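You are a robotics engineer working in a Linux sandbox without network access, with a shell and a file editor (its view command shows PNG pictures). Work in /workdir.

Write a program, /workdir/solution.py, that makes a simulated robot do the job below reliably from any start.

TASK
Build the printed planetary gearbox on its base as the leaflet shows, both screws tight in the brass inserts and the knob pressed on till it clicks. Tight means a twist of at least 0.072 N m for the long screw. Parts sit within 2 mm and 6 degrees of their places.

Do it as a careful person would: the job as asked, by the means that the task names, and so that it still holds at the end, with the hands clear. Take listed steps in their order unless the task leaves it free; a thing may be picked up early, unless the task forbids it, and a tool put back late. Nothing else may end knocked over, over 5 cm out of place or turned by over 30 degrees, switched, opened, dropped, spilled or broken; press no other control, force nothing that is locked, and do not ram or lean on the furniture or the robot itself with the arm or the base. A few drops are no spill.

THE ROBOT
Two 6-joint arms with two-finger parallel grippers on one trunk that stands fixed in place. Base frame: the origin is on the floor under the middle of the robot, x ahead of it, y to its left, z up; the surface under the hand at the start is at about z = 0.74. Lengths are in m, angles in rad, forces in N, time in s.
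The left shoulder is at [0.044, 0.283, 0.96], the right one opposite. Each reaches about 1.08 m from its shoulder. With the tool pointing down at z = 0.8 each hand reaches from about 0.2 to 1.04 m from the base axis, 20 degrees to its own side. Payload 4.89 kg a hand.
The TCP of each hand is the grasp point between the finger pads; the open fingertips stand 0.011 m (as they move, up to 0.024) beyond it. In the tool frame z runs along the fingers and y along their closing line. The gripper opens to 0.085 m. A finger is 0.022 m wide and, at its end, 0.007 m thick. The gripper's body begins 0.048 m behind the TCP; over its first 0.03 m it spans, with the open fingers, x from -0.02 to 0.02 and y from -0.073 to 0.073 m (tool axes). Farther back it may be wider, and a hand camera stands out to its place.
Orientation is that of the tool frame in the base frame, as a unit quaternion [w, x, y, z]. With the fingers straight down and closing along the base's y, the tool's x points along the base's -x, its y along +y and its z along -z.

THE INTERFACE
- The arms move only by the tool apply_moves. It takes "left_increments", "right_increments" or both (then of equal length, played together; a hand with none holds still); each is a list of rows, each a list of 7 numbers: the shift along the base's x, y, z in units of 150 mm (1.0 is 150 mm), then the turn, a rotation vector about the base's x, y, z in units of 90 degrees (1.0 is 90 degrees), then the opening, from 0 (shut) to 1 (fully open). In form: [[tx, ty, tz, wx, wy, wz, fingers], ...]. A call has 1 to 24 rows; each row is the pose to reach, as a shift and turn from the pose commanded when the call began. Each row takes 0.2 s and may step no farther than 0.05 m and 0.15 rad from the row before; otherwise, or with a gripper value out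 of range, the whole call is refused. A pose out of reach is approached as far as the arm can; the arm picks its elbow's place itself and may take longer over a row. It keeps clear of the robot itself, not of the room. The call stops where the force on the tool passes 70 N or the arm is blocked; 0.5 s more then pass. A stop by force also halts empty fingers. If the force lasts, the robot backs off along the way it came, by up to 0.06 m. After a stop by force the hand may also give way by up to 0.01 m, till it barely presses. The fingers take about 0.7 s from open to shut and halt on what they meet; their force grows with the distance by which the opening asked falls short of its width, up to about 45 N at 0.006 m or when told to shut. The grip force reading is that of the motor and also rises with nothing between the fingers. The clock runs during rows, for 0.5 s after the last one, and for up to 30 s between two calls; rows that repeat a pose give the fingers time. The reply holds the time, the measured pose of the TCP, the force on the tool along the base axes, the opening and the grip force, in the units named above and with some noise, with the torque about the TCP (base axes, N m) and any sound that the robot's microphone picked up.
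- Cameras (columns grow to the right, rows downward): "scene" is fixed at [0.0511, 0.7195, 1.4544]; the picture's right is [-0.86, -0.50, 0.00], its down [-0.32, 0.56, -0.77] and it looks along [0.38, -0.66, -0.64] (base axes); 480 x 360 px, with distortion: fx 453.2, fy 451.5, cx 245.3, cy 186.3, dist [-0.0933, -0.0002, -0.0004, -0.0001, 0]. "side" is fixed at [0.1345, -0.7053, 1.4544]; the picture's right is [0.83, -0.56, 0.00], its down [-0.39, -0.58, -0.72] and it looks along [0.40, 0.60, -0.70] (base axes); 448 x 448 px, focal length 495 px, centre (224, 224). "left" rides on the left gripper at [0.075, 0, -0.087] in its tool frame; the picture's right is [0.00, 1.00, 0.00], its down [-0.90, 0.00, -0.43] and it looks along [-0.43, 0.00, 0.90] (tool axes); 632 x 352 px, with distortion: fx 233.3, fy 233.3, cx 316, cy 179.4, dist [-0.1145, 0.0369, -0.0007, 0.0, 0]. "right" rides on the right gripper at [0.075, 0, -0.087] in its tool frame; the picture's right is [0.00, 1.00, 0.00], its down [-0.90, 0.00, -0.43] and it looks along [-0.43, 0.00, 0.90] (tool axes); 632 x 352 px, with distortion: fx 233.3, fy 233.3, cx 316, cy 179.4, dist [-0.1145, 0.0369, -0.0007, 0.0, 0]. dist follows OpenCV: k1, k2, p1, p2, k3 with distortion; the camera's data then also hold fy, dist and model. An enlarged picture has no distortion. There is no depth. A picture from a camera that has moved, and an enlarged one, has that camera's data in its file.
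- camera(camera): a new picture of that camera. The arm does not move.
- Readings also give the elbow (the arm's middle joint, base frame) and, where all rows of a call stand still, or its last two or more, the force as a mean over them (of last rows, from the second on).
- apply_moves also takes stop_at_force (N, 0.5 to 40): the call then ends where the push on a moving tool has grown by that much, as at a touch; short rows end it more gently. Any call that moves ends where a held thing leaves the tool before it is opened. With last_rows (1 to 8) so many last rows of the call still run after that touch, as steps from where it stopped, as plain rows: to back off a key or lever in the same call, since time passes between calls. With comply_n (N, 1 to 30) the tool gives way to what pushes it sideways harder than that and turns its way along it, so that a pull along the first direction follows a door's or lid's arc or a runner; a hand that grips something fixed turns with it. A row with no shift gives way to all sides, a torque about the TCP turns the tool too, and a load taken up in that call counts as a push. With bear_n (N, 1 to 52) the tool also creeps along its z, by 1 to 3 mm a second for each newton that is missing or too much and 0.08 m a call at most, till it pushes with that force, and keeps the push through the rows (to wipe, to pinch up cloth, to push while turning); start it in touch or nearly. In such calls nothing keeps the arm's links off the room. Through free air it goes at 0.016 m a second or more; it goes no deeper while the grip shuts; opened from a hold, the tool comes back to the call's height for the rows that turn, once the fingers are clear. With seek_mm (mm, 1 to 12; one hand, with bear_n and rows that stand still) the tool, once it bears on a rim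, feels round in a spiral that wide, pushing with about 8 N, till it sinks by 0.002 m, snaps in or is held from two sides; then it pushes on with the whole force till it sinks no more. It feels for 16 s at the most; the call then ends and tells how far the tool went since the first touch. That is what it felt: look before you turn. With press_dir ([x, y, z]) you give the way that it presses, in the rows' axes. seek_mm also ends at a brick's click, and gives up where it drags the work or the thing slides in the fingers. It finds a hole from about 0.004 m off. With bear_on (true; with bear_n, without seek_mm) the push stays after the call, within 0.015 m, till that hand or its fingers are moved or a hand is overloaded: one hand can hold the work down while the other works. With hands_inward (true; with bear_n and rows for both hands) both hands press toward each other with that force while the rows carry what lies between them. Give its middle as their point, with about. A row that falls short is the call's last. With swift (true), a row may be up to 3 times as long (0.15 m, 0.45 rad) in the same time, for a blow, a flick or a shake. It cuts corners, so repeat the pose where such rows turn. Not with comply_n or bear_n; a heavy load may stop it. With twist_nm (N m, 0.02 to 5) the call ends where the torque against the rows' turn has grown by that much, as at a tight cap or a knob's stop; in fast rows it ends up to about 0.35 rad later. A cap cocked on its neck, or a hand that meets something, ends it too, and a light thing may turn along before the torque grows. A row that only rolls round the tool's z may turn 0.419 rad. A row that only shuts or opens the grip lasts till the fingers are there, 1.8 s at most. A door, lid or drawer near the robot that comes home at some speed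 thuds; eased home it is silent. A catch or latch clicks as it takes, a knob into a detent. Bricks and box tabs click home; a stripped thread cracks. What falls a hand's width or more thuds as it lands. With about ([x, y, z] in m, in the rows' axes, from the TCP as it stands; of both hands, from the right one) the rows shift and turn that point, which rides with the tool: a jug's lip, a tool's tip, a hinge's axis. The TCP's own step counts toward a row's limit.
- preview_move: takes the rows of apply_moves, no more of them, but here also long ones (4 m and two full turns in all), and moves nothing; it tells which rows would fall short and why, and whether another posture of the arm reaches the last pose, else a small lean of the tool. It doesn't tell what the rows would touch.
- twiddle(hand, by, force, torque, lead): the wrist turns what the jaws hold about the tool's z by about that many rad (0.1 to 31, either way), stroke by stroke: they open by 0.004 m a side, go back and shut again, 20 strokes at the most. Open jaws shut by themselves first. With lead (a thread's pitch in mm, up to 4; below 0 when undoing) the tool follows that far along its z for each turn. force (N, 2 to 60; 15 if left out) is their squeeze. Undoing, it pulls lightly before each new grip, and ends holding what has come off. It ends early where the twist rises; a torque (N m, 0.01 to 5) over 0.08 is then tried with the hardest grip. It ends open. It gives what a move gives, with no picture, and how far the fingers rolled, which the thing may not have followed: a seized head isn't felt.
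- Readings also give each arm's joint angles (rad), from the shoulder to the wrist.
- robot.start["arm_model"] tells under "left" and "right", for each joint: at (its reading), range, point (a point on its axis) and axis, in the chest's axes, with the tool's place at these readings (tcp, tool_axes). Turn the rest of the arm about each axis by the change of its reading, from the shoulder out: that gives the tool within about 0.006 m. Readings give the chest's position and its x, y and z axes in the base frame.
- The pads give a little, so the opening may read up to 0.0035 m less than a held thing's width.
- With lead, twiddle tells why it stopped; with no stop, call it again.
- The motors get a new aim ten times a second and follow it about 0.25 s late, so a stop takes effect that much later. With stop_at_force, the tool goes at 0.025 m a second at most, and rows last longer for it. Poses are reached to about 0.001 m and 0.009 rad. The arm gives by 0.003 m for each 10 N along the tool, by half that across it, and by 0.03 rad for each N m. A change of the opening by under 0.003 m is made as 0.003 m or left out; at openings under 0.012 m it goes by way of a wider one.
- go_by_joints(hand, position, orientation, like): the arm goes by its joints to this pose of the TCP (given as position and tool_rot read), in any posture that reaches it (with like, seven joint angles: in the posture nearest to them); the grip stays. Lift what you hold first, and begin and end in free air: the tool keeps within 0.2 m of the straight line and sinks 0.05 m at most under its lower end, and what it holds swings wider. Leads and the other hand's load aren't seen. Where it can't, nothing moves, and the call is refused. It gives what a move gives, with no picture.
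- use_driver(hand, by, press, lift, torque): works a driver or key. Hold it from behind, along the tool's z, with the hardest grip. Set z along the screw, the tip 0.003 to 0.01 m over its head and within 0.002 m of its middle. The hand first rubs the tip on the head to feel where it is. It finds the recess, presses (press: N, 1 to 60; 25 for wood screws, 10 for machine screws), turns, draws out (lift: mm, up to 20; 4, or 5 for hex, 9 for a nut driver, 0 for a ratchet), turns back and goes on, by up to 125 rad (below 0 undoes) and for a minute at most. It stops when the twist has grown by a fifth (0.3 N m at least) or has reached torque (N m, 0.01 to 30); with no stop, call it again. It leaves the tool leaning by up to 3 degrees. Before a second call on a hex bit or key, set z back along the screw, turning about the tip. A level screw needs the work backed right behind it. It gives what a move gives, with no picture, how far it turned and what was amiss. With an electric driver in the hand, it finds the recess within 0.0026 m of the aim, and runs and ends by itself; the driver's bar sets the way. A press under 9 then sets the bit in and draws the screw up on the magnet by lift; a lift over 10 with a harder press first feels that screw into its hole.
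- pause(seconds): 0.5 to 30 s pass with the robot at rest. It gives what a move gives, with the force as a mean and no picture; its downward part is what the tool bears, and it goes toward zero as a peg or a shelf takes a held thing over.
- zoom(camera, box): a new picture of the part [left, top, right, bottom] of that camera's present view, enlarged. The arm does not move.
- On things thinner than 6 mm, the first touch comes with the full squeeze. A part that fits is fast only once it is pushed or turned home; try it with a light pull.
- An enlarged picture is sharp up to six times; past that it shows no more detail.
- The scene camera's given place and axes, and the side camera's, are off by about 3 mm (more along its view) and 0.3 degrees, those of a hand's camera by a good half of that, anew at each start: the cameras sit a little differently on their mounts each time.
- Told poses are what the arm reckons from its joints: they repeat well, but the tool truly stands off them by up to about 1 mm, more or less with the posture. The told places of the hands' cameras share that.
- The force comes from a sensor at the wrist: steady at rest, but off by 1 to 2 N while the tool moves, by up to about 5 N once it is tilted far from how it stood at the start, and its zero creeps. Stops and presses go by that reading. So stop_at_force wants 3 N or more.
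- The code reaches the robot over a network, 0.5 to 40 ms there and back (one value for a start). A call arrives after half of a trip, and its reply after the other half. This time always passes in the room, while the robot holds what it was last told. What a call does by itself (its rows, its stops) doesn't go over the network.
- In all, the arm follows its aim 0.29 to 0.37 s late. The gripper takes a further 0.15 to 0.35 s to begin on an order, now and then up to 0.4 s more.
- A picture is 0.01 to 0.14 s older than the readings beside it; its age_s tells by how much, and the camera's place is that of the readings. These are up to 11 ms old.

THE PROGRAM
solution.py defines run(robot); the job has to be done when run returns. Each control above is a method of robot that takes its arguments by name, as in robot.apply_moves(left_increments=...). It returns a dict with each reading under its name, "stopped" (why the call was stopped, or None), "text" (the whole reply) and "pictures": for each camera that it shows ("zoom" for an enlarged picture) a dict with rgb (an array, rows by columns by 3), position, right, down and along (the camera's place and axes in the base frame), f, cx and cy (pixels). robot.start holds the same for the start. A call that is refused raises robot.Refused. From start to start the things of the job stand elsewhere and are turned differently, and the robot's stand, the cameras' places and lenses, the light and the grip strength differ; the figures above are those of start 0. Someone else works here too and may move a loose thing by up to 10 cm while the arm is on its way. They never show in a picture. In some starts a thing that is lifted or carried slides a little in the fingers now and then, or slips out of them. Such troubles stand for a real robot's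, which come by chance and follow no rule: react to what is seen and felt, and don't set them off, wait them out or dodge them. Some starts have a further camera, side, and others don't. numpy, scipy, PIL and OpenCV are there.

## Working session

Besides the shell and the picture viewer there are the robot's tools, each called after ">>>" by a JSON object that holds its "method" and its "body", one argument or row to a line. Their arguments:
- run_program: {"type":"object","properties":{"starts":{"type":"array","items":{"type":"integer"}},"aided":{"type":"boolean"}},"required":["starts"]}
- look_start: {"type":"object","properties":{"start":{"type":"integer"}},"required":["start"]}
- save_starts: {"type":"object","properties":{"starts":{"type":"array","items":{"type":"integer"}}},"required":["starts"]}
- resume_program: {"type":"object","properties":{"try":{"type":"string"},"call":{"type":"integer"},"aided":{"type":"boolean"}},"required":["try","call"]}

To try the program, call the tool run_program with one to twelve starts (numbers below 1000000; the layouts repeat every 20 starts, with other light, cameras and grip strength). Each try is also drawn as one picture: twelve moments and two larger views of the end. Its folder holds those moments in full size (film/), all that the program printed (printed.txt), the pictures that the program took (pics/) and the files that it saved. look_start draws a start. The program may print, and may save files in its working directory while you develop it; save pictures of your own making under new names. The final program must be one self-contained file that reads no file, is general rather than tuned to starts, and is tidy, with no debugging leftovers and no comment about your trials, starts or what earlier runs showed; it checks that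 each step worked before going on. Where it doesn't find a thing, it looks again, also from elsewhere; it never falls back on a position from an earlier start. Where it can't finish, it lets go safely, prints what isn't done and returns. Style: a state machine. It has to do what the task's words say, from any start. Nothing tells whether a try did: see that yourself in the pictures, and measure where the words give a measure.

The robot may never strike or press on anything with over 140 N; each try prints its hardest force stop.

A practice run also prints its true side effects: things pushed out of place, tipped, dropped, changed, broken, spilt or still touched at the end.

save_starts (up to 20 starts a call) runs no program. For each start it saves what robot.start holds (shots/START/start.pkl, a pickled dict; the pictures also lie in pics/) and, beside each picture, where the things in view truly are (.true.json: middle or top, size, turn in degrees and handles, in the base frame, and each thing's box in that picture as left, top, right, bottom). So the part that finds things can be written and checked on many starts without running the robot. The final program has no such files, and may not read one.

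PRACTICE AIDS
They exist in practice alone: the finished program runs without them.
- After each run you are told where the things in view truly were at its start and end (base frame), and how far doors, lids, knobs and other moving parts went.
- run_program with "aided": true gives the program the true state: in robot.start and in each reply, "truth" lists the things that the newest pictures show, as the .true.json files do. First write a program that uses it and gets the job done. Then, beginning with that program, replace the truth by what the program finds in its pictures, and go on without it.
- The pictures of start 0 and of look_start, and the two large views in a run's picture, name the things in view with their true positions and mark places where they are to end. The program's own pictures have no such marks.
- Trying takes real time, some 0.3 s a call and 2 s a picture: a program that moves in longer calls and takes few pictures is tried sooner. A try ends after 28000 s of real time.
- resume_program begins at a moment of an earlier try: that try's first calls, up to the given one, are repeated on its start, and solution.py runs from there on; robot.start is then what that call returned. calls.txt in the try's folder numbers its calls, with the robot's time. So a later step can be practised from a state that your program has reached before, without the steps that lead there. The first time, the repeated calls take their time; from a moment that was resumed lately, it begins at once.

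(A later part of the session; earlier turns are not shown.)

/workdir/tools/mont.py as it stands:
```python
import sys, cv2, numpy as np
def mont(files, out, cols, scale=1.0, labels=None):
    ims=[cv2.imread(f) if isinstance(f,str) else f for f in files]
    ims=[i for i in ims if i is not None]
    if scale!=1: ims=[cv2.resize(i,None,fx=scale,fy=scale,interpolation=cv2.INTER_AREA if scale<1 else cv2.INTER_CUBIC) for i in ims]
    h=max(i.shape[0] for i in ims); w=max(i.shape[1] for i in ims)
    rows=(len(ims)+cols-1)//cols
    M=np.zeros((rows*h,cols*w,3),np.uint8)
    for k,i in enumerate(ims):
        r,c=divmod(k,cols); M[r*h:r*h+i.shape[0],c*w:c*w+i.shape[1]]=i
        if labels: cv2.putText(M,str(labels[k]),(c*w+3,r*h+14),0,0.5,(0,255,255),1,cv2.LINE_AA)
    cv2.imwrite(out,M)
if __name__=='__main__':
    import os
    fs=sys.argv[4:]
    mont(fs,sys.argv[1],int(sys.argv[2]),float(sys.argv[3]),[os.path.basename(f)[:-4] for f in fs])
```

```bash
cd /workdir && sed -n 1,270p src/j_build.py
```

```text
# ---------------------------------------------------------------- the job

HOVER = 0.075
TOOTH = np.pi / 6
BIT = UP * 5 * MM          # the bit's point in the driver's frame
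SCREW_HEAD = Shape().cylinder(4.5, 61, 64, ANY).rim(4.5, 64).rim(3.6, 65)
PATIENCE = 9               # troubles in one step before the job is given up


def cramp(room):
    """The cost of having only that much room."""
    return 12 * MM / room if room > 0 else 25 - room / MM


def grip_styles(kind):
    """The ways in which the pads may lie on a thing, the plainest first: cost, and the tool in the thing's frame."""
    full, styles = kind.middle[2] - kind.tips, []
    for angle in np.arange(-24, 25) * 0.125:
        margins = [0.011] + [margin for margin in (0.007, 0.0045, 0.003, 0.0016) if angle]
        for margin, side in {(margin, side * (margin < 0.011)) for margin in margins for side in (-1, 1)}:
            depth = full if margin == 0.011 else min(full, margin)
            tool = pose(kind.middle) @ lean(angle) @ DOWN @ shift(side * (0.011 - margin), 0, depth - tip_length(kind.width))
            corners = carry(tool, [(x, 0, tip_length(kind.width)) for x in (-0.011, 0.011)])
            beyond = max(kind.tips - corners[:, 2].min(), 0)
            styles.append((10 * abs(angle) + 0.6 * beyond / MM + 0.5 * (0.011 / margin - 1), tool))
    return sorted(styles, key=lambda style: style[0])


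class Builder(Bench):
    """The state machine. Each state is a method that returns the name of the next state."""

    def __init__(self, robot):
        super().__init__(robot)
        self.index = 0
        self.troubles = 0
        self.part = None       # the thing being worked with
        self.approach = None   # the tool pose that grips it
        self.goal = None       # its pose when it is home
        self.early = 0.0       # how far above that the hand has to let it go
        self.entrance = None   # its pose just before it goes in
        self.failed = []       # tool poses that did not work
        self.tight = []        # screws that are tight
        self.steadying = False

    @property
    def step(self):
        return STEPS[self.index]

    def run(self, state="survey"):
        while state:
            try:
                state = getattr(self, state)()
            except (Trouble, self.robot.Refused) as trouble:
                print(f"{self.step.name}: {trouble}")
                self.troubles += 1
                state = "recover" if self.troubles < PATIENCE else "give_up"

    # ------------------------------------------------------------ learning the table

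    def survey(self):
        self.right.rise(max(1.12 - self.right.aim[2, 3], 0), 0.04)
        survey = self.take_survey(0.03 * (self.troubles % 3))
        self.fixtures, self.loose = {}, []
        bases = survey.find(BASE)
        self.find_fixtures(survey)
        if not bases or len(self.fixtures) < 3:
            raise Trouble("the base or a stand of the kit is not to be seen")
        self.base = Thing(BASE, bases[0])
        self.find_parts(survey)
        self.room = Room(survey, self.things())
        for hand in (self.right, self.left):
            self.calibrate(hand)
        self.first_survey = survey
        return "choose"

    def search(self):
        if not self.hunt(self.part, 0.04 * (self.troubles % 2 == 0)):
            raise Trouble("it is not to be seen")
        return "choose"

    # ------------------------------------------------------------ taking a part

    def grip_width(self, kind):
        return max(kind.width + (12 if kind.period else 8) * MM, 14 * MM)

    def frames(self, thing):
        """The thing's pose, turned about its axis in the ways in which the jaws can close on it."""
        kind, place = thing.kind, thing.place
        if kind is DRIVER and tilt_of(place) < 0.5:
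            return [place @ spin(angle) for angle in np.arange(4) * np.pi / 2 if abs((place @ spin(angle))[1, 0]) > 0.6]
        if kind.period == np.pi / 2:
            frames = [place @ spin(angle) for angle in np.arange(4) * np.pi / 2]
        else:
            level = np.arctan2(place[2, 1], place[2, 0]) if tilt_of(place) > 0.01 else 0
            frames = [place @ spin(level + angle) for angle in np.arange(24) * np.pi / 12]
        return [frame for frame in frames if abs(frame[2, 1]) < 0.4]

    def best_grasp(self, thing, hands, near=None):
        """The cost, hand and tool pose of the best way to grip a thing."""
        heights, width, frames = self.heights(thing), self.grip_width(thing.kind), self.frames(thing)
        best = np.inf, None, None
        for style_cost, style in grip_styles(thing.kind):
            if style_cost > best[0]:
                break
            for frame, hand in itertools.product(frames, hands):
                tool = frame @ style
                cost = style_cost + 10 * abs(frame[2, 1]) + 2 * (hand is not self.hand) + (hand is self.left)
                if tool[2, 2] > -0.45 or cost > best[0]:
                    continue
                cost += 0.5 * abs(hand.heading(tool) + 0.3 * hand.side)
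                cost += 6 * sum(np.linalg.norm(tool - other) < 0.5 and apart(tool, other) < 0.03 for other in self.failed)
                cost += 0 if near is None else 8 * np.linalg.norm(tool - near)
                if cost < best[0] and hand.reaches(tool) and hand.reaches(tool @ shift(z=-HOVER)):
                    cost += cramp(min(self.room.clearance(heights, hand.body(tool @ shift(z=-back), opening))
                                      for back, opening in ((0, width), (0.015, width), (0.04, width))))
                    best = min(best, (cost, hand, tool), key=lambda option: option[0])
        return best

    def choose(self):
        if self.index == len(STEPS):
            return "finish"
        kind = self.step.kind
        parts = [thing for thing in self.loose if thing.kind is kind]
        if not parts:
            parts = [Thing(kind, shift(0.45, -0.2, TABLE))]
            parts[0].lost = True
            self.loose += parts
        self.part = next((thing for thing in parts if thing.lost), None)
        if self.part:
            return "search"
        plans, hands = [], [self.right] if kind is DRIVER else [self.left, self.right]
        for thing in parts:
            flips = kind.either_way and tilt_of(thing.place) > 1.2
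            for thing.place in [thing.place] + [thing.place @ shift(z=kind.height) @ lean(np.pi)] * flips:
                plans.append((*self.best_grasp(thing, hands), thing, thing.place))
        _, hand, self.approach, self.part, self.part.place = min(plans, key=lambda plan: plan[0])
        if hand is None:
            raise Trouble("no hand reaches it")
        self.use(hand)
        return "pick"

    def measure_part(self):
        """Measures the part from above and from where the hand will come."""
        hand, part, kind = self.hand, self.part, self.part.kind
        in_hole = not kind.stands and tilt_of(part.place) < 0.2
        blinds = [thing.blind for thing in (self.base, *self.built, self.fixtures[RACK])] * in_hole
        span = 1.4 * (kind.width if tilt_of(part.place) < 0.2 else kind.size) + 0.03
        views = [self.look_at(part.top if in_hole else part.centre, hand.heading(self.approach), span, blinds=blinds)]
        self.travel(hand, self.approach @ shift(z=-HOVER))
        views.append(hand.look(part.middle, span + kind.height / 3, blinds))
        doubt = doubts(5, 3, 0.01 if in_hole else 0.3, 0.1 if kind.period or tilt_of(part.place) > 0.2 else 0)
        place, share = locate(kind, views, part.place, doubt)
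        if share < kind.sure:
            part.lost = True
            raise Trouble("it is not where it was")
        part.place = upright(place @ pose(kind.middle)) @ pose(-kind.middle) if tilt_of(place) < 0.1 else place
        if kind.teeth:
            part.place = to_tooth(kind, views, part.place)

    def pick(self):
        hand, part, kind = self.hand, self.part, self.part.kind
        hand.opening = self.grip_width(kind)
        self.failed.append(self.approach)
        self.measure_part()
        self.failed.pop()
        tool = self.best_grasp(part, [hand], self.approach)[2]
        if tool is None:
            raise Trouble("the hand does not reach it")
        self.failed.append(tool)
        hull = carry(inverse(tool) @ part.place, kind.hull)
        near = tool @ shift(z=-min(tip_length(kind.width) - hull[:, 2].min() + 4 * MM, HOVER))
        hand.go(near)
        hand.settle(near, UP * tip_length(kind.width), 0.5 * MM)
        if not hand.go(shift(*(hand.aim - near)[:2, 3]) @ tool, step=3 * MM, stop_at_force=5):
            if np.linalg.norm((hand.tool - tool)[:3, 3]) > 1.8 * MM:
                raise Trouble("the fingers met something")
        hand.set_fingers(kind.width - 3 * MM if kind is BEARING else 0)
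        if not max(kind.width - 4 * MM, hand.opening + 1.5 * MM) < hand.width < kind.width + 2 * MM:
            part.lost = True
            raise Trouble("the fingers did not close on it")
        self.failed.pop()
        hand.load, hand.grasp = part, inverse(hand.tool) @ part.place
        hand.grasp[1, 3] -= carry(hand.grasp, kind.middle)[1]
        hand.rise(0.04 if kind.stands else 0.075, 8 * MM)
        self.measure_grasp()
        return "carry"

    def measure_grasp(self):
        """Measures how the part sits in the fingers; it may have slid or turned in them."""
        hand, kind = self.hand, self.part.kind
        held = hand.held
        if kind is DRIVER:
            views = [hand.look(carry(held, UP * z), span) for z, span in ((0.215, 0.075), (0.03, 0.06))]
        else:
            views = [hand.look(carry(held, UP * kind.height / 2), kind.width * 1.1 + kind.height * 0.7 + 0.02)]
        turned = 0.1 if kind.period or tilt_of(held) > 0.2 else 0
        place, share = fit(kind.shape, views, held, doubts(0.6, 4, 0.03, turned), pivot=kind.middle)
        if share < 0.65:
            grip = hand.tool @ pose(carry(hand.grasp, kind.middle))
            places = [grip @ lean(angle) @ inverse(grip) @ held for angle in np.arange(-12, 13) * 0.04]
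            slides = np.array([(x, 0, z) for x in range(-9, 10) for z in range(-12, 19)]) * MM @ hand.tool[:3, :3].T
            for start in best_of(kind.shape, views, places, slides, 1.2 * MM, 3):
                other, better = fit(kind.shape, views, start, doubts(1, 4, 0.03, turned), pivot=kind.middle)
                if better > share + 0.08:
                    place, share = other, better
        if share < 0.7 * kind.sure:
            raise Trouble("it is not clear how it sits in the fingers")
        hand.grasp = inverse(hand.tool) @ place

    # ------------------------------------------------------------ building it in

    def seat_of(self, step):
        if step.kind is DRIVER:
            return shift(*self.fixtures[BLOCK].place[:2, 3], TABLE) @ spin(yaw_of(self.part.place))
        x, y = np.multiply(PINS[step.spot] if step.kind is PLANET else step.spot, MM)
        if step.kind is PLANET:
            x, y, _ = carry(inverse(self.base.place) @ self.last(*CARRIERS).place, (x, y, 0))
        return self.base.place @ shift(x, y, step.seat)

    def turns_at(self, step):
        """The poses at its seat that the step's part may take. Gears are turned so that their teeth mesh."""
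        seat, kind = self.seat_of(step), step.kind
        first, pitch = 0, np.pi / 2 if kind.period == np.pi / 2 else np.pi / 24
        if kind in (PLANET, MIDDLE_CARRIER, SUN):
            driven = yaw_of(inverse(self.base.place) @ self.last(*CARRIERS).place)
            first, pitch = (TOOTH / 2 - 2 * driven if kind is PLANET else 4 * driven), TOOTH
        return [seat @ spin(first + angle) for angle in np.arange(0, 2 * np.pi - 1e-6, pitch)]

    def free_width(self):
        return max(self.part.kind.width + 5 * MM, 12.5 * MM)

    def best_goal(self, goals, slack, extra_cost):
        """Of poses for the held part the one that suits the hand best: cost, pose, and how early to let go."""
        hand, heights, best = self.hand, self.heights(), (np.inf, None, 0)
        for goal, early in itertools.product(goals, np.linspace(0, slack, 6)):
            tool = shift(z=early) @ goal @ inverse(hand.grasp)
            cost = 0.5 * abs(hand.heading(tool) + 0.3 * hand.side) + 6 * early / slack + extra_cost(goal)
            if cost < best[0] and hand.reaches(tool) and hand.reaches(shift(z=0.1) @ tool):
                cost += cramp(self.room.clearance(heights, hand.body(shift(z=0.5 * MM) @ tool, self.free_width())))
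                best = min(best, (cost, goal, early), key=lambda option: option[0])
        return best

    def awkwardness(self, goal):
        """The middle carrier's pins are kept away from the dowels; the driver goes back as it stood."""
        if self.part.kind is MIDDLE_CARRIER:
            return 8 * abs(wrap(yaw_of(inverse(self.base.place) @ goal) - np.pi / 4 - np.pi / 6, np.pi / 3))
        if self.part.kind is DRIVER:
            return 10 * abs(yaw_of(inverse(self.part.place) @ goal))
        return 0

    def hover_over(self, goal, height):
        """Holds the part above a pose, so far back that the camera sees both."""
        hand = self.hand
        back = min(self.part.kind.width / 2 + 11 * MM, 0.04)
        self.travel(hand, self.clear_above(hand, shift(z=height) @ goal @ inverse(hand.grasp) @ shift(-back)))
        self.measure_grasp()

    def measure_carrier(self, view):
        top, count = self.last(*CARRIERS), self.step.spot
        shape = top.kind.shape
        for pin in range(count):
            shape = shape.plus(PLANET.shape, np.r_[PINS[pin], 0] * MM + UP * (top.kind.height - 11 * MM))
        top.place, _ = locate(top.kind, [view], top.place, doubts(2, 0.1, 0.002, 0.5), 2 * MM, shape)
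        for pin in range(count):
            self.built[pin - count].place = self.seat_of(STEPS[self.index - count + pin])

    def dowel_drift(self, view):
        """How far the dowels' tops stand from where they would if the dowels did not lean in their holes."""
        view.blinds += [thing.blind for thing in (self.base, *self.built) if thing.kind in (BASE, RING)]
        drifts = []
```

```bash
cd /workdir && sed -n 271,500p src/j_build.py; cat dev/wrap.py dev/dv.py
```

```text
        for dowel in (thing for thing in self.built if thing.kind is DOWEL):
            place, share = fit(DOWEL.shape, [view], dowel.place, doubts(0.1, 0.3, 0.02), pivot=UP * 0.01)
            drifts.append((carry(place, UP * DOWEL.height) - dowel.top) * (1, 1, 0) * (share > 0.4))
        return np.mean(drifts, axis=0)

    def carry(self):
        hand, step, kind = self.hand, self.step, self.part.kind
        leaning = np.arccos(np.clip(-hand.grasp[2, 2], -1, 1))
        if kind is DRIVER and leaning < 0.12 and len(self.tight) < len(INSERTS):
            return "drive" if self.steadying else "steady"
        cost, self.goal, self.early = self.best_goal(self.turns_at(step), 0.85 * step.slack, self.awkwardness)
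        if kind.stands and leaning > 0.1 and (cost > 25 or (kind.teeth and leaning > 0.6)):
            return "set_down"
        if self.goal is None:
            raise Trouble("the hand does not reach its place")
        self.hover_over(self.goal, step.entry + 0.045)
        drift = np.zeros(3)
        if kind is DRIVER:
            block = self.fixtures[BLOCK]
            place, share = locate(BLOCK, [hand.look_past(block.top, 0.1)], block.place, doubts(3, 0.1, 0, 0.03), 8 * MM)
            if share < BLOCK.sure:
                raise Trouble("the block is not where it was")
            block.place = place
        else:
            view = self.measure_stack(hand)
            if kind is PLANET:
                self.measure_carrier(view)
            elif kind in (RING, COVER):
                drift = self.dowel_drift(view)
        self.goal = min(self.turns_at(step), key=lambda goal: np.linalg.norm(goal - self.goal))
        self.entrance = shift(*drift[:2], step.entry + 3 * MM) @ self.goal
        return "insert"

    def wiggle(self, home, radius, phase):
        """Feels about for the way in, leaning lightly on what is in the way."""
        hand = self.hand
        press = shift(z=hand.tool[2, 3] - 1.0 * MM - home[2, 3]) @ home
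        pivot = pose((press @ hand.grasp)[:3, 3])
        hand.play([shift(*(radius * np.sin(t / 2) * np.array([np.cos(2 * t + phase), np.sin(2 * t + phase)])))
                   @ pivot @ spin(self.step.twist * np.sin(t)) @ inverse(pivot) @ press
                   for t in np.linspace(0, 2 * np.pi, 24)])

    def insert(self):
        hand, step = self.hand, self.step
        above = self.entrance @ inverse(hand.grasp)
        if not hand.go(above, step=0.01, stop_at_force=5):
            raise Trouble("it met something on the way down")
        hand.settle(above, hand.grasp[:3, 3], 0.35 * MM)
        depth = self.early - (5 * MM if self.early == 0 or step.press else 2 * MM)
        home = shift(*(hand.aim - above)[:2, 3], depth) @ self.goal @ inverse(hand.grasp)
        enough = step.slack if step.press else min(step.slack, self.early + 1.3 * MM)
        for attempt in range(5):
            hand.go(home, step=1.5 * MM, stop_at_force=5)
            if (hand.held - self.goal)[2, 3] < enough:
                return "release"
            if step.kind is BEARING and attempt == 2:
                hand.bear(8, 4, seek_mm=2)
                hand.go(hand.tool)
            elif attempt < 4:
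                self.wiggle(home, (0.6 + 0.4 * attempt) * MM, 2 * attempt + self.troubles)
        raise Trouble("it does not go in")

    def let_go(self):
        hand = self.hand
        hand.load = hand.grasp = None
        hand.set_fingers(self.free_width())
        hand.rise(0.03, 8 * MM)

    def release(self):
        self.part.place = self.goal
        self.let_go()
        return "press" if self.step.press else "check"

    def press(self):
        hand, part = self.hand, self.part
        down = pointing_down(part.top + UP * tip_length(12.5 * MM), hand.heading(hand.aim))
        hand.opening = 12.5 * MM
        hand.go(shift(z=0.03) @ down, shift(z=8 * MM) @ down, step=8 * MM)
        hand.go(shift(z=-5 * MM) @ down, step=1.5 * MM, stop_at_force=5)
        hand.bear(self.step.press)
        if part.kind is KNOB and not hand.heard:
            hand.bear(50)
        hand.go(shift(z=0.03) @ down, step=0.01)
        return "check"

    def check(self):
        """Makes sure that the part is home, from a second side too if the first look leaves a doubt."""
        hand, part, kind = self.hand, self.part, self.part.kind
        blinds = [thing.blind for thing in (self.base, *self.built, self.fixtures[BLOCK])]
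        span, doubt = kind.width * 1.3 + 0.03, doubts(0.3, 3, 0.02, 0.3 if kind.period else 0)
        hand.rise(0.03)
        views = [hand.look(part.top, span, blinds)]
        for yaw in (0.8, -0.8, None):
            place, share = locate(kind, views, part.place, doubt, 2 * MM)
            is_home = share > 0.6 * kind.sure and abs((place - part.place)[2, 3]) < 1.6 * MM and tilt_of(place) < 0.07
            if is_home or yaw is None:
                break
            views.append(self.look_at(part.top, yaw, span, 0.0, blinds))
            doubt[:2] = 1 * MM
        if not is_home:
            part.lost = True
            raise Trouble("it does not sit in its place")
        if kind in CARRIERS:
            part.place = upright(place)
        if kind is DRIVER and len(self.tight) < len(INSERTS):
            return "choose"
        if kind is not DRIVER:
            self.loose.remove(part)
            self.built.append(part)
        self.index, self.troubles, self.failed, hand.heard = self.index + 1, 0, [], ""
        return "choose"

    def set_down(self):
        """Puts the part on a free spot of the table, as upright as the hand can, to be gripped anew."""
        hand, part = self.hand, self.part
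        spot = self.room.free_spot(self.heights(), (0.42, 0.1 * hand.side))
        frame = hand.grasp @ spin(np.arctan2(-hand.grasp[1, 0], hand.grasp[1, 1]))
        leaning = np.arctan2(-frame[2, 0], -frame[2, 2])
        goals = [shift(*spot[:2]) @ spin(yaw) @ lean(tilt * np.sign(leaning)) @ inverse(frame) @ hand.grasp
                 for tilt in np.arange(0, abs(leaning) + 0.01, 0.15) for yaw in np.arange(12) * np.pi / 6]
        goals = [shift(z=TABLE - carry(goal, part.kind.hull)[:, 2].min()) @ goal for goal in goals]
        _, goal, early = self.best_goal(goals, 5 * MM, lambda goal: 9 * tilt_of(goal))
        if goal is None:
            raise Trouble("there is no place to put it down")
        self.travel(hand, self.clear_above(hand, shift(z=0.02) @ goal @ inverse(hand.grasp)))
        hand.go(shift(z=early - 2 * MM) @ goal @ inverse(hand.grasp), step=2 * MM, stop_at_force=4)
        part.place, part.lost = goal, True
        self.let_go()
        return "search"

    # ------------------------------------------------------------ tightening

    def steady(self):
        """Stands the left hand's fingertips on the base plate, so that the driver cannot spin the gearbox."""
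        hand, heights, options = self.left, self.heights(), []
        toward = unit((hand.shoulder - self.base.top) * (1, 1, 0) + (0, 0.3, 0))
        for quarter, angle in itertools.product(range(4), (0.6, 0.75, 0.5)):
            out, width = ((0.055, 0.044), (0.039, 0.074))[quarter % 2]
            side = self.base.place @ spin(quarter * np.pi / 2)
            tool = side @ shift(-out, 0, 0.01) @ lean(-angle) @ DOWN @ shift(-0.011, 0, -tip_length(width))
            if hand.reaches(tool) and hand.reaches(shift(z=0.1) @ tool):
                cost = cramp(self.room.clearance(heights, hand.body(shift(z=2 * MM) @ tool, width)))
                cost += 4 * side[:3, 0] @ toward + 3 * abs(angle - 0.6)
                cost += 6 * sum(np.linalg.norm(tool - other) < 0.5 for other in self.failed)
                options.append((cost, inverse(self.base.place) @ tool, width))
        if not options:
            raise Trouble("the left hand cannot hold the base")
        _, stance, hand.opening = min(options, key=lambda option: option[0])
        self.steadying = True
        self.failed.append(self.base.place @ stance)
        self.travel(hand, self.clear_above(hand, shift(z=0.06) @ self.base.place @ stance @ shift(z=-0.05)))
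        self.measure_stack(hand)
        tool = self.base.place @ stance
        hand.go(shift(z=0.01) @ tool @ shift(z=-0.05), shift(z=0.01) @ tool, step=0.01, stop_at_force=6)
        hand.go(shift(z=-5 * MM) @ tool, step=2 * MM, stop_at_force=5)
        if np.linalg.norm((hand.tool - tool)[:3, 3]) > 4 * MM:
            raise Trouble("the left hand did not get to the base plate")
        hand.bear(22, bear_on=True)
        return "drive"

    def stop_steadying(self):
        if self.steadying:
            hand = self.left
            hand.go(shift(z=0.01) @ hand.tool, shift(z=0.05) @ hand.tool @ shift(z=-0.06), step=0.01)
            self.park(hand)
            self.steadying = False

    def drive(self):
        hand = self.right
        screw = next(thing for thing in self.built if thing.kind is SCREW and thing not in self.tight)
        wanted = pointing_down((0, 0, 0), np.pi / 2 * np.sign(hand.heading(hand.aim))) @ hand.grasp
        bearing = spin(yaw_of(wanted)) @ pose(-BIT)
        self.hover_over(pose(screw.top) @ bearing, 0.03)
        self.measure_stack(hand)
        place, share = locate(SCREW, [hand.look_past(screw.top, 0.05)], screw.place, doubts(1, 0.3), 2 * MM, SCREW_HEAD)
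        head = carry(place, UP * SCREW.height) if share > SCREW.sure else screw.top
        above = pose(head + UP * 6 * MM) @ bearing @ inverse(hand.grasp)
        hand.go(shift(z=0.02) @ above, above, step=0.01)
        hand.settle(above, carry(hand.grasp, BIT), 0.4 * MM)
        reply = self.robot.use_driver(hand=hand.name, by=60, press=14, lift=4, torque=0.3)
        hand.read(reply)
        hand.aim = hand.tool
        hand.rise(0.03, 0.01)
        self.tight.append(screw)
        screw.place = shift(z=-4 * MM) @ screw.place
        if len(self.tight) == len(INSERTS):
            self.stop_steadying()
        return "carry"

    # ------------------------------------------------------------ when things go wrong, and the end

    def recover(self):
        hand = self.hand
        if self.first_survey is None:
            return "survey"
        if not hand.load and hand.opening < self.grip_width(self.step.kind):
            hand.set_fingers(self.grip_width(self.step.kind))
        if hand.load:
            hand.rise(max(self.step.entry + 5 * MM + self.step.seat + TABLE - hand.held[2, 3], 0), 4 * MM)
        else:
            hand.go(hand.aim @ shift(z=-0.04), step=0.01)
        self.stop_steadying()
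        if self.base.lost:
            self.find_stack()
        if hand.load:
            return "set_down" if self.troubles % 3 == 0 and hand.load.kind.stands else "carry"
        return "choose"

    def give_up(self):
        if self.troubles < PATIENCE + 2:
            self.stop_steadying()
            if self.hand.load:
                self.set_down()
        return "finish" if self.troubles < PATIENCE + 4 else "report"

    def finish(self):
        self.park(self.hand)
        return "report"

    def report(self):
        left = [step.name for step in STEPS[self.index:]]
        print("Not done: " + "; ".join(left) if left else "The gearbox is built.")


def run(robot):
    Builder(robot).run()
"""dev wrapper: logs calls and fits, saves overlays and the state at every transition"""
import sys, os, time, pickle, traceback, io, copyreg
sys.path.insert(0,'/workdir/dev')
import dv; from dv import G, np, cv2, show, overlay, mont
class Proxy:
    def __init__(s,robot,n=0): s._r=robot; s.n=n; s.start=robot.start; s.Refused=robot.Refused; s.t=0
    def __getattr__(s,name):
        f=getattr(s._r,name)
        def call(**k):
            r=f(**k); s.n+=1; s.t=r.get('t',s.t)
            extra=[l for l in r['text'].split('\n') if l and not l.startswith(('t:','left','right','chest'))]
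            extra=[l for l in extra if 'by as much as was asked' not in l]
            if name!='zoom' and extra: print('      #%d %s: %s'%(s.n,name,' | '.join(extra)[:400]))
            return r
        return call
KINDS={v.name:v for v in vars(G).values() if isinstance(v,G.Kind)}
class Pick(pickle.Pickler):
    def persistent_id(s,o):
        if isinstance(o,Proxy): return 'robot'
        if isinstance(o,G.Kind): return 'kind:'+o.name
        if isinstance(o,G.Room):
            if not hasattr(o,'_file'):
                o._file='room%d.pkl'%s.n; pickle.dump({k:v for k,v in vars(o).items()},open(o._file,'wb'))
            return 'room:'+o._file
def unpick(path,robot):
    class U(pickle.Unpickler):
        def persistent_load(s,p):
            if p=='robot': return robot
            if p.startswith('kind:'): return KINDS[p[5:]]
            r=G.Room.__new__(G.Room); r.__dict__.update(pickle.load(open(os.path.join(os.path.dirname(path),p[5:]),'rb'))); del r._file; return r
    return U(open(path,'rb')).load()
def instrument(R,verbose=1):
    shots=[]; depth=[0]
    def logged(name,fn,get):
        def f(*a,**k):
            depth[0]+=1
            try: out=fn(*a,**k)
            finally: depth[0]-=1
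            if depth[0]==0:
                shape,views,place=get(a,k); caller=sys._getframe(1).f_code.co_name
                d=(out[0][:3,3]-place[:3,3])*1e3
                print('    %-14s #%d %s share %.2f  moved %5.2f %5.2f %5.2f'%(caller,R.n,show(out[0]),out[1],*d))
                for v in views[-2:]:
                    im=overlay(v,shape,out[0],crop=250); cv2.putText(im,'%d %s %.2f'%(R.n,caller[:13],out[1]),(2,12),0,0.42,(0,255,255),1,cv2.LINE_AA); shots.append(im)
            return out
        return f
    def quiet(fn):
        def f(*a,**k):
            depth[0]+=1
            try: return fn(*a,**k)
            finally: depth[0]-=1
        return f
    G.fit=logged('fit',G.fit,lambda a,k:(a[0],a[1],a[2]))
    G.locate=logged('locate',G.locate,lambda a,k:(k.get('shape') or (a[5] if len(a)>5 else a[0].shape),a[1],a[2]))
    G.calibrate=quiet(G.calibrate); G.Survey.measure=quiet(G.Survey.measure)
    play=G.Hand.play
    def logplay(s,poses,**o):
        ok=False
        try:
            ok=play(s,poses,**o); return ok
        finally:
            f=sys._getframe(1); names=[]
            while f and len(names)<2 and f.f_code.co_filename.endswith('_all.py'): names.append(f.f_code.co_name); f=f.f_back
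            if verbose>1 or (verbose and (o or not ok or 'travel' not in names)) :
                e=(s.tool[:3,3]-poses[-1][:3,3])*1e3
                print('      %-20s #%d %s %s err %5.1f %5.1f %5.1f F %5.1f %5.1f %5.1f w %.1f %s'%('<'.join(names),R.n,s.name[0],show(s.tool@G.DOWN),*e,*s.force,s.width*1e3,'' if ok else 'STOP'))
    G.Hand.play=logplay
    return shots
def main(robot,resume=None,stop=None,verbose=1,hook=None):
    out=sys.stdout; sys.stdout=open('log.txt','w',buffering=1); err=''
    print(os.getcwd()); R=Proxy(robot); shots=instrument(R,verbose); t0=time.time(); c0=time.process_time()
    if resume:
        state,B,R.n=unpick(resume,R)
    else: state,B='start',G.Builder(R)
    if hook: state=hook(B,state) or state
    for name,fn in list(vars(G.Builder).items()):
        if name in STATES:
            def mk(name,fn):
                def f(self):
                    if stop and stop(self,name): raise KeyboardInterrupt
                    with open('state%04d.pkl'%R.n,'wb') as fh:
                        p=Pick(fh); p.n=R.n; p.dump((name,self,R.n))
                    print('== %s [%s] call %d t=%.0f real %.0f'%(name,G.STEPS[min(self.index,len(G.STEPS)-1)].name,R.n,R.t,time.time()-t0))
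                    out=fn(self)
                    if name in('start','calibrate'):
                        if name=='start':
                            for t in self.things(): print('   ',t.kind.name,show(t.place))
                        else: print('    mount',self.hand.name,self.hand.mount*1e3,show(self.base.place))
                    return out
                return f
            setattr(G.Builder,name,mk(name,fn))
    try: B.run(state)
    except KeyboardInterrupt: print('stopped as asked')
    except Exception as e: traceback.print_exc(file=sys.stdout); err=repr(e)[:150]
    for k in range(0,len(shots),30): mont(shots[k:k+30],'fits%d.jpg'%(k//30),6)
    msg='END index %d calls %d real %.0f cpu %.0f %s'%(B.index,R.n,time.time()-t0,time.process_time()-c0,err)
    print(msg); sys.stdout=out; print(msg)
STATES={'recover','tighten','press','start','calibrate','choose','pick','carry','insert','release','check','finish'}
"""dev helpers: load source pieces, saved pictures, overlays"""
import sys, json, glob, os, pickle, types
import numpy as np, cv2
np.set_printoptions(precision=4,suppress=True,linewidth=200)
sys.path.insert(0,'/workdir/tools')
from mont import mont
def source(): return ''.join(open(f).read() for f in sorted(glob.glob('/workdir/src/*.py')))
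def module():
    m=types.ModuleType('gearbox'); sys.modules['gearbox']=m
    open('/workdir/dev/_all.py','w').write(source()) if os.access('/workdir/dev',os.W_OK) and os.getcwd().startswith('/workdir') and 'runs' not in os.getcwd() else None
    exec(compile(source(),'/workdir/dev/_all.py','exec'),m.__dict__); return m
G=module()
calR=np.array([0.579,-1.584,0.988,-0.098,0.470,2.677,-0.245])*1e-3
calL=np.array([0.556,-1.687,1.339,-0.184,-0.639,0.894,3.38])*1e-3
def pic(path):
    d=json.load(open(path[:-4]+'.json')); d['rgb']=cv2.imread(path)[:,:,::-1].copy(); return d
def load(path,cal=np.zeros(7),blinds=()):
    p=pic(path); return G.View(p,cal,blinds)
def overlay(view,shape,place,crop=None,k=2,im=None):
    im=cv2.resize(view.rgb[:,:,::-1],None,fx=k,fy=k,interpolation=cv2.INTER_CUBIC) if im is None else im
    pts,n,px,w=view.match(shape,place,1.8)
    uv=view.project(G.carry(place,pts)); e=np.abs(((uv-px)*n).sum(1))
    al=min(1.5,max(0.6,0.15e-3*view.scale(place[:3,3])))
    for p,ok in zip(uv,(w>0.4)&(e<al)):
        cv2.circle(im,tuple((((p+.5)*k-.5)*16).astype(int)),16,(0,255,0) if ok else (255,0,255),-1,cv2.LINE_AA,4)
    if crop and len(uv):
        c=((uv.min(0)+uv.max(0))/2*k).astype(int); h=int(max((uv.max(0)-uv.min(0)).max()*k*0.62,30))
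        im=cv2.resize(cv2.getRectSubPix(im,(2*h,2*h),tuple(map(float,c))),(crop,crop),interpolation=cv2.INTER_AREA)
    elif crop: im=np.zeros((crop,crop,3),np.uint8)
    return im
def ortho(view,place,hx,hy,res,z=0):
    X,Y=np.meshgrid(np.arange(-hx,hx,res),-np.arange(-hy,hy,res))
    uv=view.project(G.carry(place,np.stack([X,Y,0*X+z],-1))).astype(np.float32)
    return cv2.remap(view.rgb,uv[...,0],uv[...,1],cv2.INTER_CUBIC)[:,:,::-1].copy()
def gridlines(im,hx,hy,res,every=0.01):
    for x in np.arange(-int(hx/every),int(hx/every)+1):
        u=int(round((x*every+hx)/res)); cv2.line(im,(u,0),(u,6),(0,255,255)); cv2.putText(im,str(int(round(x*every*1000))),(u-8,18),0,0.3,(0,255,255))
    for y in np.arange(-int(hy/every),int(hy/every)+1):
        v=int(round((hy-y*every)/res)); cv2.line(im,(0,v),(6,v),(0,255,255)); cv2.putText(im,str(int(round(y*every*1000))),(8,v+3),0,0.3,(0,255,255))
    return im
def show(T): return '[%7.2f %7.2f %7.2f] yaw %6.1f tilt %4.1f'%(*(T[:3,3]*1e3),np.degrees(G.yaw_of(T)),np.degrees(G.tilt_of(T)))
def ray(v,uv): return G.unit(v.camera[:3,:3]@np.r_[(np.array(uv)-v.centre)/v.focal,1])
def tri(obs):
    A=np.zeros((3,3)); b=np.zeros(3)
    for v,uv in obs:
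        d=ray(v,uv); M=np.eye(3)-np.outer(d,d); A+=M; b+=M@v.eye
    return np.linalg.solve(A,b)
def fitdims(build,dims,groups,free=(0,1,5),reaches=(6,4,2.5,2,1.8)):
    dims=np.array(dims,float)+0.0031; places=[p for _,p in groups]; nf=len(free); nd=len(dims)
    def mv(p,d):
        e=np.zeros(6); e[list(free)]=d*1e-3; return G.pose(p[:3,3]+e[:3],G.turn(e[3:])@p[:3,:3])
    for r in list(reaches)+[reaches[-1]]*4:
      for rep in range(2):
        sh=build(*dims); M=[]
        for (views,_),p in zip(groups,places):
            for v in views:
                eye=G.carry(G.inverse(p),v.eye)
                keep=Shape_nohide(sh).edges(eye); vis=~sh.hides(keep[:,:3],eye)&v.shows(G.carry(p,keep[:,:3]))
                pts,n,px,w=v.match(sh,p,r); M.append((v,eye,vis,n,px,w))
        def res(x):
            s=Shape_nohide(build(*x[:nd])); o=[]; k=0
            for gi,((views,_),p) in enumerate(zip(groups,places)):
                q=mv(p,x[nd+nf*gi:nd+nf*gi+nf])
                for _ in views:
                    v,eye,vis,n,px,w=M[k]; k+=1
                    e=s.edges(eye)
                    if len(e)!=len(vis): return None
                    o.append(((v.project(G.carry(q,e[vis,:3]))-px)*n).sum(1))
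            return np.concatenate(o)
        x=np.r_[dims,np.zeros(nf*len(groups))]; e0=res(x); J=[]
        for i in range(len(x)):
            for h in (1e-4,-1e-4):
                e=res(x+np.eye(len(x))[i]*h)
                if e is not None: break
            J.append((e-e0)/h)
        J=np.array(J).T; W=np.concatenate([m[5] for m in M]); d=np.zeros(len(x))
        for _ in range(4):
            w=W/(1+((e0+J@d)/(0.35*r))**2)**2
            d=-np.linalg.solve(J.T@(J*w[:,None])+0.5*np.eye(len(x)),J.T@(e0*w))
        x=x+d; dims=x[:nd]; places=[mv(p,x[nd+nf*i:nd+nf*i+nf]) for i,p in enumerate(places)]
    return dims,places
def Shape_nohide(sh):
    s=G.Shape(); s.lines=sh.lines; s.sides=sh.sides; return s
```

```bash
cd /workdir && cat dev/t_survey.py dev/m5.py tools/lg.sh tools/p.py; ls runs | tr '\n' ' '; cat dev/exp19.py | head -80
```

```text
import sys,time; sys.path.insert(0,'/workdir/dev')
from dv import *
from gearbox import *
from truth import things
KK={'base':(BASE,1,'base'),'bearing':(BEARING,2,'bearing'),'oc':(OUTPUT_CARRIER,1,'output'),'mc':(MIDDLE_CARRIER,1,'middle'),'planet':(PLANET,6,'planet'),'ring':(RING,2,'ring'),'sun':(SUN,1,'sun'),'cover':(COVER,1,'cover'),'knob':(KNOB,1,'knob'),'rack':(RACK,1,'rack'),'driver':(DRIVER,1,'driver')}
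names=sys.argv[2].split(',') if len(sys.argv)>2 else list(KK)
dirs=sorted(glob.glob(sys.argv[1]))
SS=[(d,Survey([load(f) for f in sorted(glob.glob(d+'/pics/*_zoom.png'))[:8]])) for d in dirs]
ims=[];lab=[]
for n in names:
    K,cnt,tn=KK[n]; out=[]; t0=time.time()
    for d,S in SS:
        s=int(d.split('start')[-1])
        F=S.find(K,cnt); T=np.array([t['centre'] for t in things(s) if tn in t['name']]).reshape(-1,3)
        o=[]
        for p,q in F[:cnt]:
            c=carry(p,UP*K.height/2); e=np.linalg.norm(T[:,:2]-c[:2],axis=1).min()*1e3 if len(T) else -1
            o.append('%2.0f'%(q*100)+('' if e<5 else '!%.0f'%e)+('t%.0f'%np.degrees(tilt_of(p)) if tilt_of(p)>0.05 else ''))
        out.append('%d:'%s+' '.join(o)+'/%2.0f'%(F[cnt][1]*100 if len(F)>cnt else 0))
        if F:
            p=F[min(cnt,len(F))-1][0]; ims.append(overlay(S.nearest(carry(p,UP*K.height))[0],K.shape,p,crop=140,k=3))
        else: ims.append(np.zeros((140,140,3),np.uint8))
        lab.append(s)
    print(n,'%.1fs'%((time.time()-t0)/len(SS)),' | '.join(out))
mont(ims,'v/o.png',min(len(SS),10),labels=lab)
import sys; sys.path.insert(0,'/workdir/dev')
from dv import *
import re
def mount(run):
    l=[l for l in open(f'/workdir/runs/{run}/log.txt') if 'mount right' in l][0]
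    return np.array(re.search(r'\[(.*?)\]',l).group(1).split(),float)*1e-3
def picof(run,call):
    fs=sorted(glob.glob(f'/workdir/runs/{run}/pics/*zoom.png'))
    calls=[int(l.split()[0]) for l in open(f'/workdir/runs/{run}/calls.txt') if 'zoom' in l]
    return fs[len(fs)-len(calls)+calls.index(call)]
def view(run,call): return load(picof(run,call),mount(run))
if __name__=='__main__':
    ims=[]
    for c in (118,120):
        v=view('017_start4',c); p,_=G.locate(G.PLANET,[v],G.shift(0.5246,-0.1576,0.74),G.doubts(2,0.01,0,0))
        ims.append(gridlines(ortho(v,p,0.011,0.011,0.00003,0.011),0.011,0.011,0.00003,0.002))
    for c in (187,189):
        v=view('017_start0',c); p,_=G.locate(G.RING,[v],G.shift(0.45287,0.15535,0.74)@G.spin(np.radians(43.1)),G.doubts(2,0.01,0,0.02))
        ims.append(gridlines(ortho(v,p,0.033,0.033,0.00009,0.024),0.033,0.033,0.00009,0.005))
    mont(ims,'/tmp/a.jpg',2)
#!/bin/bash
# compact log view
grep -v "stopped in row.*force on the tool changed" /workdir/runs/$1/log.txt | sed 's/  */ /g; s/\[ /[/' | cut -c1-${2:-150}
import sys; sys.path.insert(0,'/workdir/dev')
from m5 import *
run=sys.argv[1]; calls=list(map(int,sys.argv[2:]))
mont([picof(run,c) for c in calls],'/workdir/v/a.jpg',2,1,calls)
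002_start0 003_start0 004_start0 005_start0 006_start0 007_start0 008_start0 009_start21 009_start22 009_start23 009_start25 009_start29 009_start30 009_start32 009_start35 009_start36 009_start38 010_start0 011_start0 012_start0 013_start0 014_start0 015_start0 016_start0 017_start0 017_start4 017_start7 017_start8 018_start0 018_start10 018_start11 018_start2 018_start4 018_start6 018_start7 018_start8 019_start0 019_start10 019_start2 019_start20 019_start4 019_start8 020_start0 020_start2 020_start20 020_start4 020_start8 021_start11 import sys, os, json, re; sys.path.insert(0,'/workdir/dev')
from dv import G, np, show
from gearbox import *
import wrap as W
START=int(os.getcwd().split('start')[-1])
def reachmap(robot):
    B=G.Builder(robot); out=[]
    B.right.go(shift(z=1.12-B.right.aim[2,3])@B.right.aim); B.park(B.left)
    first=True
    for hand in (B.right,B.left):
        B.use(hand); s=hand.side
        hand.go(pointing_down((0.45,0.25*s,1.12)))
        def prev(poses):
            rows=[[*((p[:3,3]-hand.aim[:3,3])/0.15),*(turn_vector(p@inverse(hand.aim))/(np.pi/2)),1] for p in poses]
            r=robot.preview_move(**{hand.name+'_increments':np.array(rows).tolist()}); return r
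        for z in ((0.77,0.87,1.0,1.12) if s<0 else (0.87,)):
            for x in (0.15,0.2,0.25,0.3,0.35,0.42,0.5,0.6):
                ps=[pointing_down((x,s*(0.7-0.05*k),z)) for k in range(24)]
                r=prev(ps)
                if first: print({k:v for k,v in r.items() if k!='text'}); first=False
                out.append(dict(hand=hand.name,poses=[p.tolist() for p in ps],text=r['text']))
        if s<0:
          for x,y in ((0.3,-0.1),(0.45,0.0),(0.45,-0.25),(0.3,0.1)):
            for yaw in (0,0.8,1.57,-0.8,-1.57,2.5):
              for sign in (1,-1):
                ps=[pose((x,y,0.77))@spin(yaw)@pose(rotation=turn([0,sign*k*0.1,0]))@DOWN for k in range(14)]
                r=prev(ps); out.append(dict(hand=hand.name,poses=[p.tolist() for p in ps],text=r['text']))
    json.dump(out,open('reach.json','w'))
def torque(B,n=4):
    v=[B.robot.pause(seconds=0.5)[B.hand.name+'_torque'][2] for _ in range(n)]
    return np.round(v,3)
def roll(B,angle,lead=0.8e-3,**o):
    hand=B.hand; n=int(np.ceil(abs(angle)/0.4)); a0=hand.aim
    ps=[shift(z=lead*angle*k/n/2/np.pi)@a0@spin(-angle*k/n) for k in range(1,n+1)]
    rows=[[*((p[:3,3]-a0[:3,3])/0.15),*(-a0[:3,2]*angle*k/n/(np.pi/2)),hand.opening/FULL_WIDTH] for k,p in enumerate(ps,1)]
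    r=B.robot.apply_moves(**{hand.name+'_increments':np.array(rows+rows[-1:]).tolist()},**o); hand.read(r)
    hand.aim=ps[-1] if not r['stopped'] else hand.tool
    print('   roll',round(angle,2),show(hand.tool@DOWN),hand.force,r[hand.name+'_torque'],'w',hand.width,r[hand.name+'_finger_force'],r['stopped'],'t',r['t'])
    return r['stopped']
def over_screw(B):
    hand=B.hand
    screw=[t for t in B.built if t.kind is SCREW][INSERTS.index(B.step.spot)]
    hand.opening=0.017
    view=B.look_down(screw.top,0,0.06)
    hand.go(pointing_down(screw.top+UP*0.07,0))
    view2=hand.look(screw.top,0.06)
    place,share=G.locate(SCREW,[view,view2],screw.place,doubts(1,5,0.01,0),2*MM,Shape().cylinder(4.5,61,64,ANY).rim(4.5,64).rim(3.6,65))
    return screw,place
def strokes(B):
    hand=B.hand; screw,place=over_screw(B)
    tool=pointing_down((*place[:2,3],0.8305+tip_length(0.009)),0)
    hand.go(shift(z=0.008)@tool); hand.settle(shift(z=0.008)@tool,UP*0.024,0.3*MM)
    hand.go(shift(z=-0.008)@hand.aim,step=2*MM,stop_at_force=5)
    roll(B,2.0,0); print('zero',torque(B))
    for k in range(14):
        hand.set_fingers(0)
        stop=roll(B,-3.6,twist_nm=0.05)
        if stop: break
        hand.set_fingers(0.016)
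        back=3.6
        roll(B,back,0)
        if hand.tool[2,3]-tip_length(0.009)<0.8268: hand.go(shift(z=0.0005)@hand.aim)
    print('held',torque(B))
    hand.set_fingers(0.016); print('zero',torque(B))
    hand.go(pointing_down(hand.aim[:3,3],0.8)); print('zero',torque(B))
    hand.set_fingers(0); print('gripped',torque(B))
    for k in range(10): roll(B,-0.07,0); print(torque(B,3))
    for k in range(3): roll(B,-0.3,0); print(torque(B,3))
    hand.set_fingers(0.016); print('zero',torque(B))
    hand.set_fingers(0); print('gripped',torque(B))
    for k in range(8): roll(B,0.05,0); print(torque(B,3))
    hand.set_fingers(0.016); print('zero',torque(B))
    r=B.robot.twiddle(hand=hand.name,by=6,force=30,torque=0.2,lead=0.8); hand.read(r); hand.aim=hand.tool
    hand.opening=0.02; hand.go(shift(z=0.06)@hand.aim,step=0.02); hand.look(screw.top,0.06)
def driver(B):
    hand=B.hand; screw,place=over_screw(B)
    B.part=B.fixtures[DRIVER]; _,h,B.approach=B.best_grasp(B.part,[hand]); print(show(B.approach@DOWN))
    G.Builder.pick(B); home=hand.tool@B.grasp
    hand.go(shift(z=0.05)@hand.aim); held=hand.tool@B.grasp
    hand.look(carry(held,UP*0.04),0.08); hand.look(carry(held,UP*0.2),0.12); hand.look(B.fixtures[BLOCK].top,0.12)
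```

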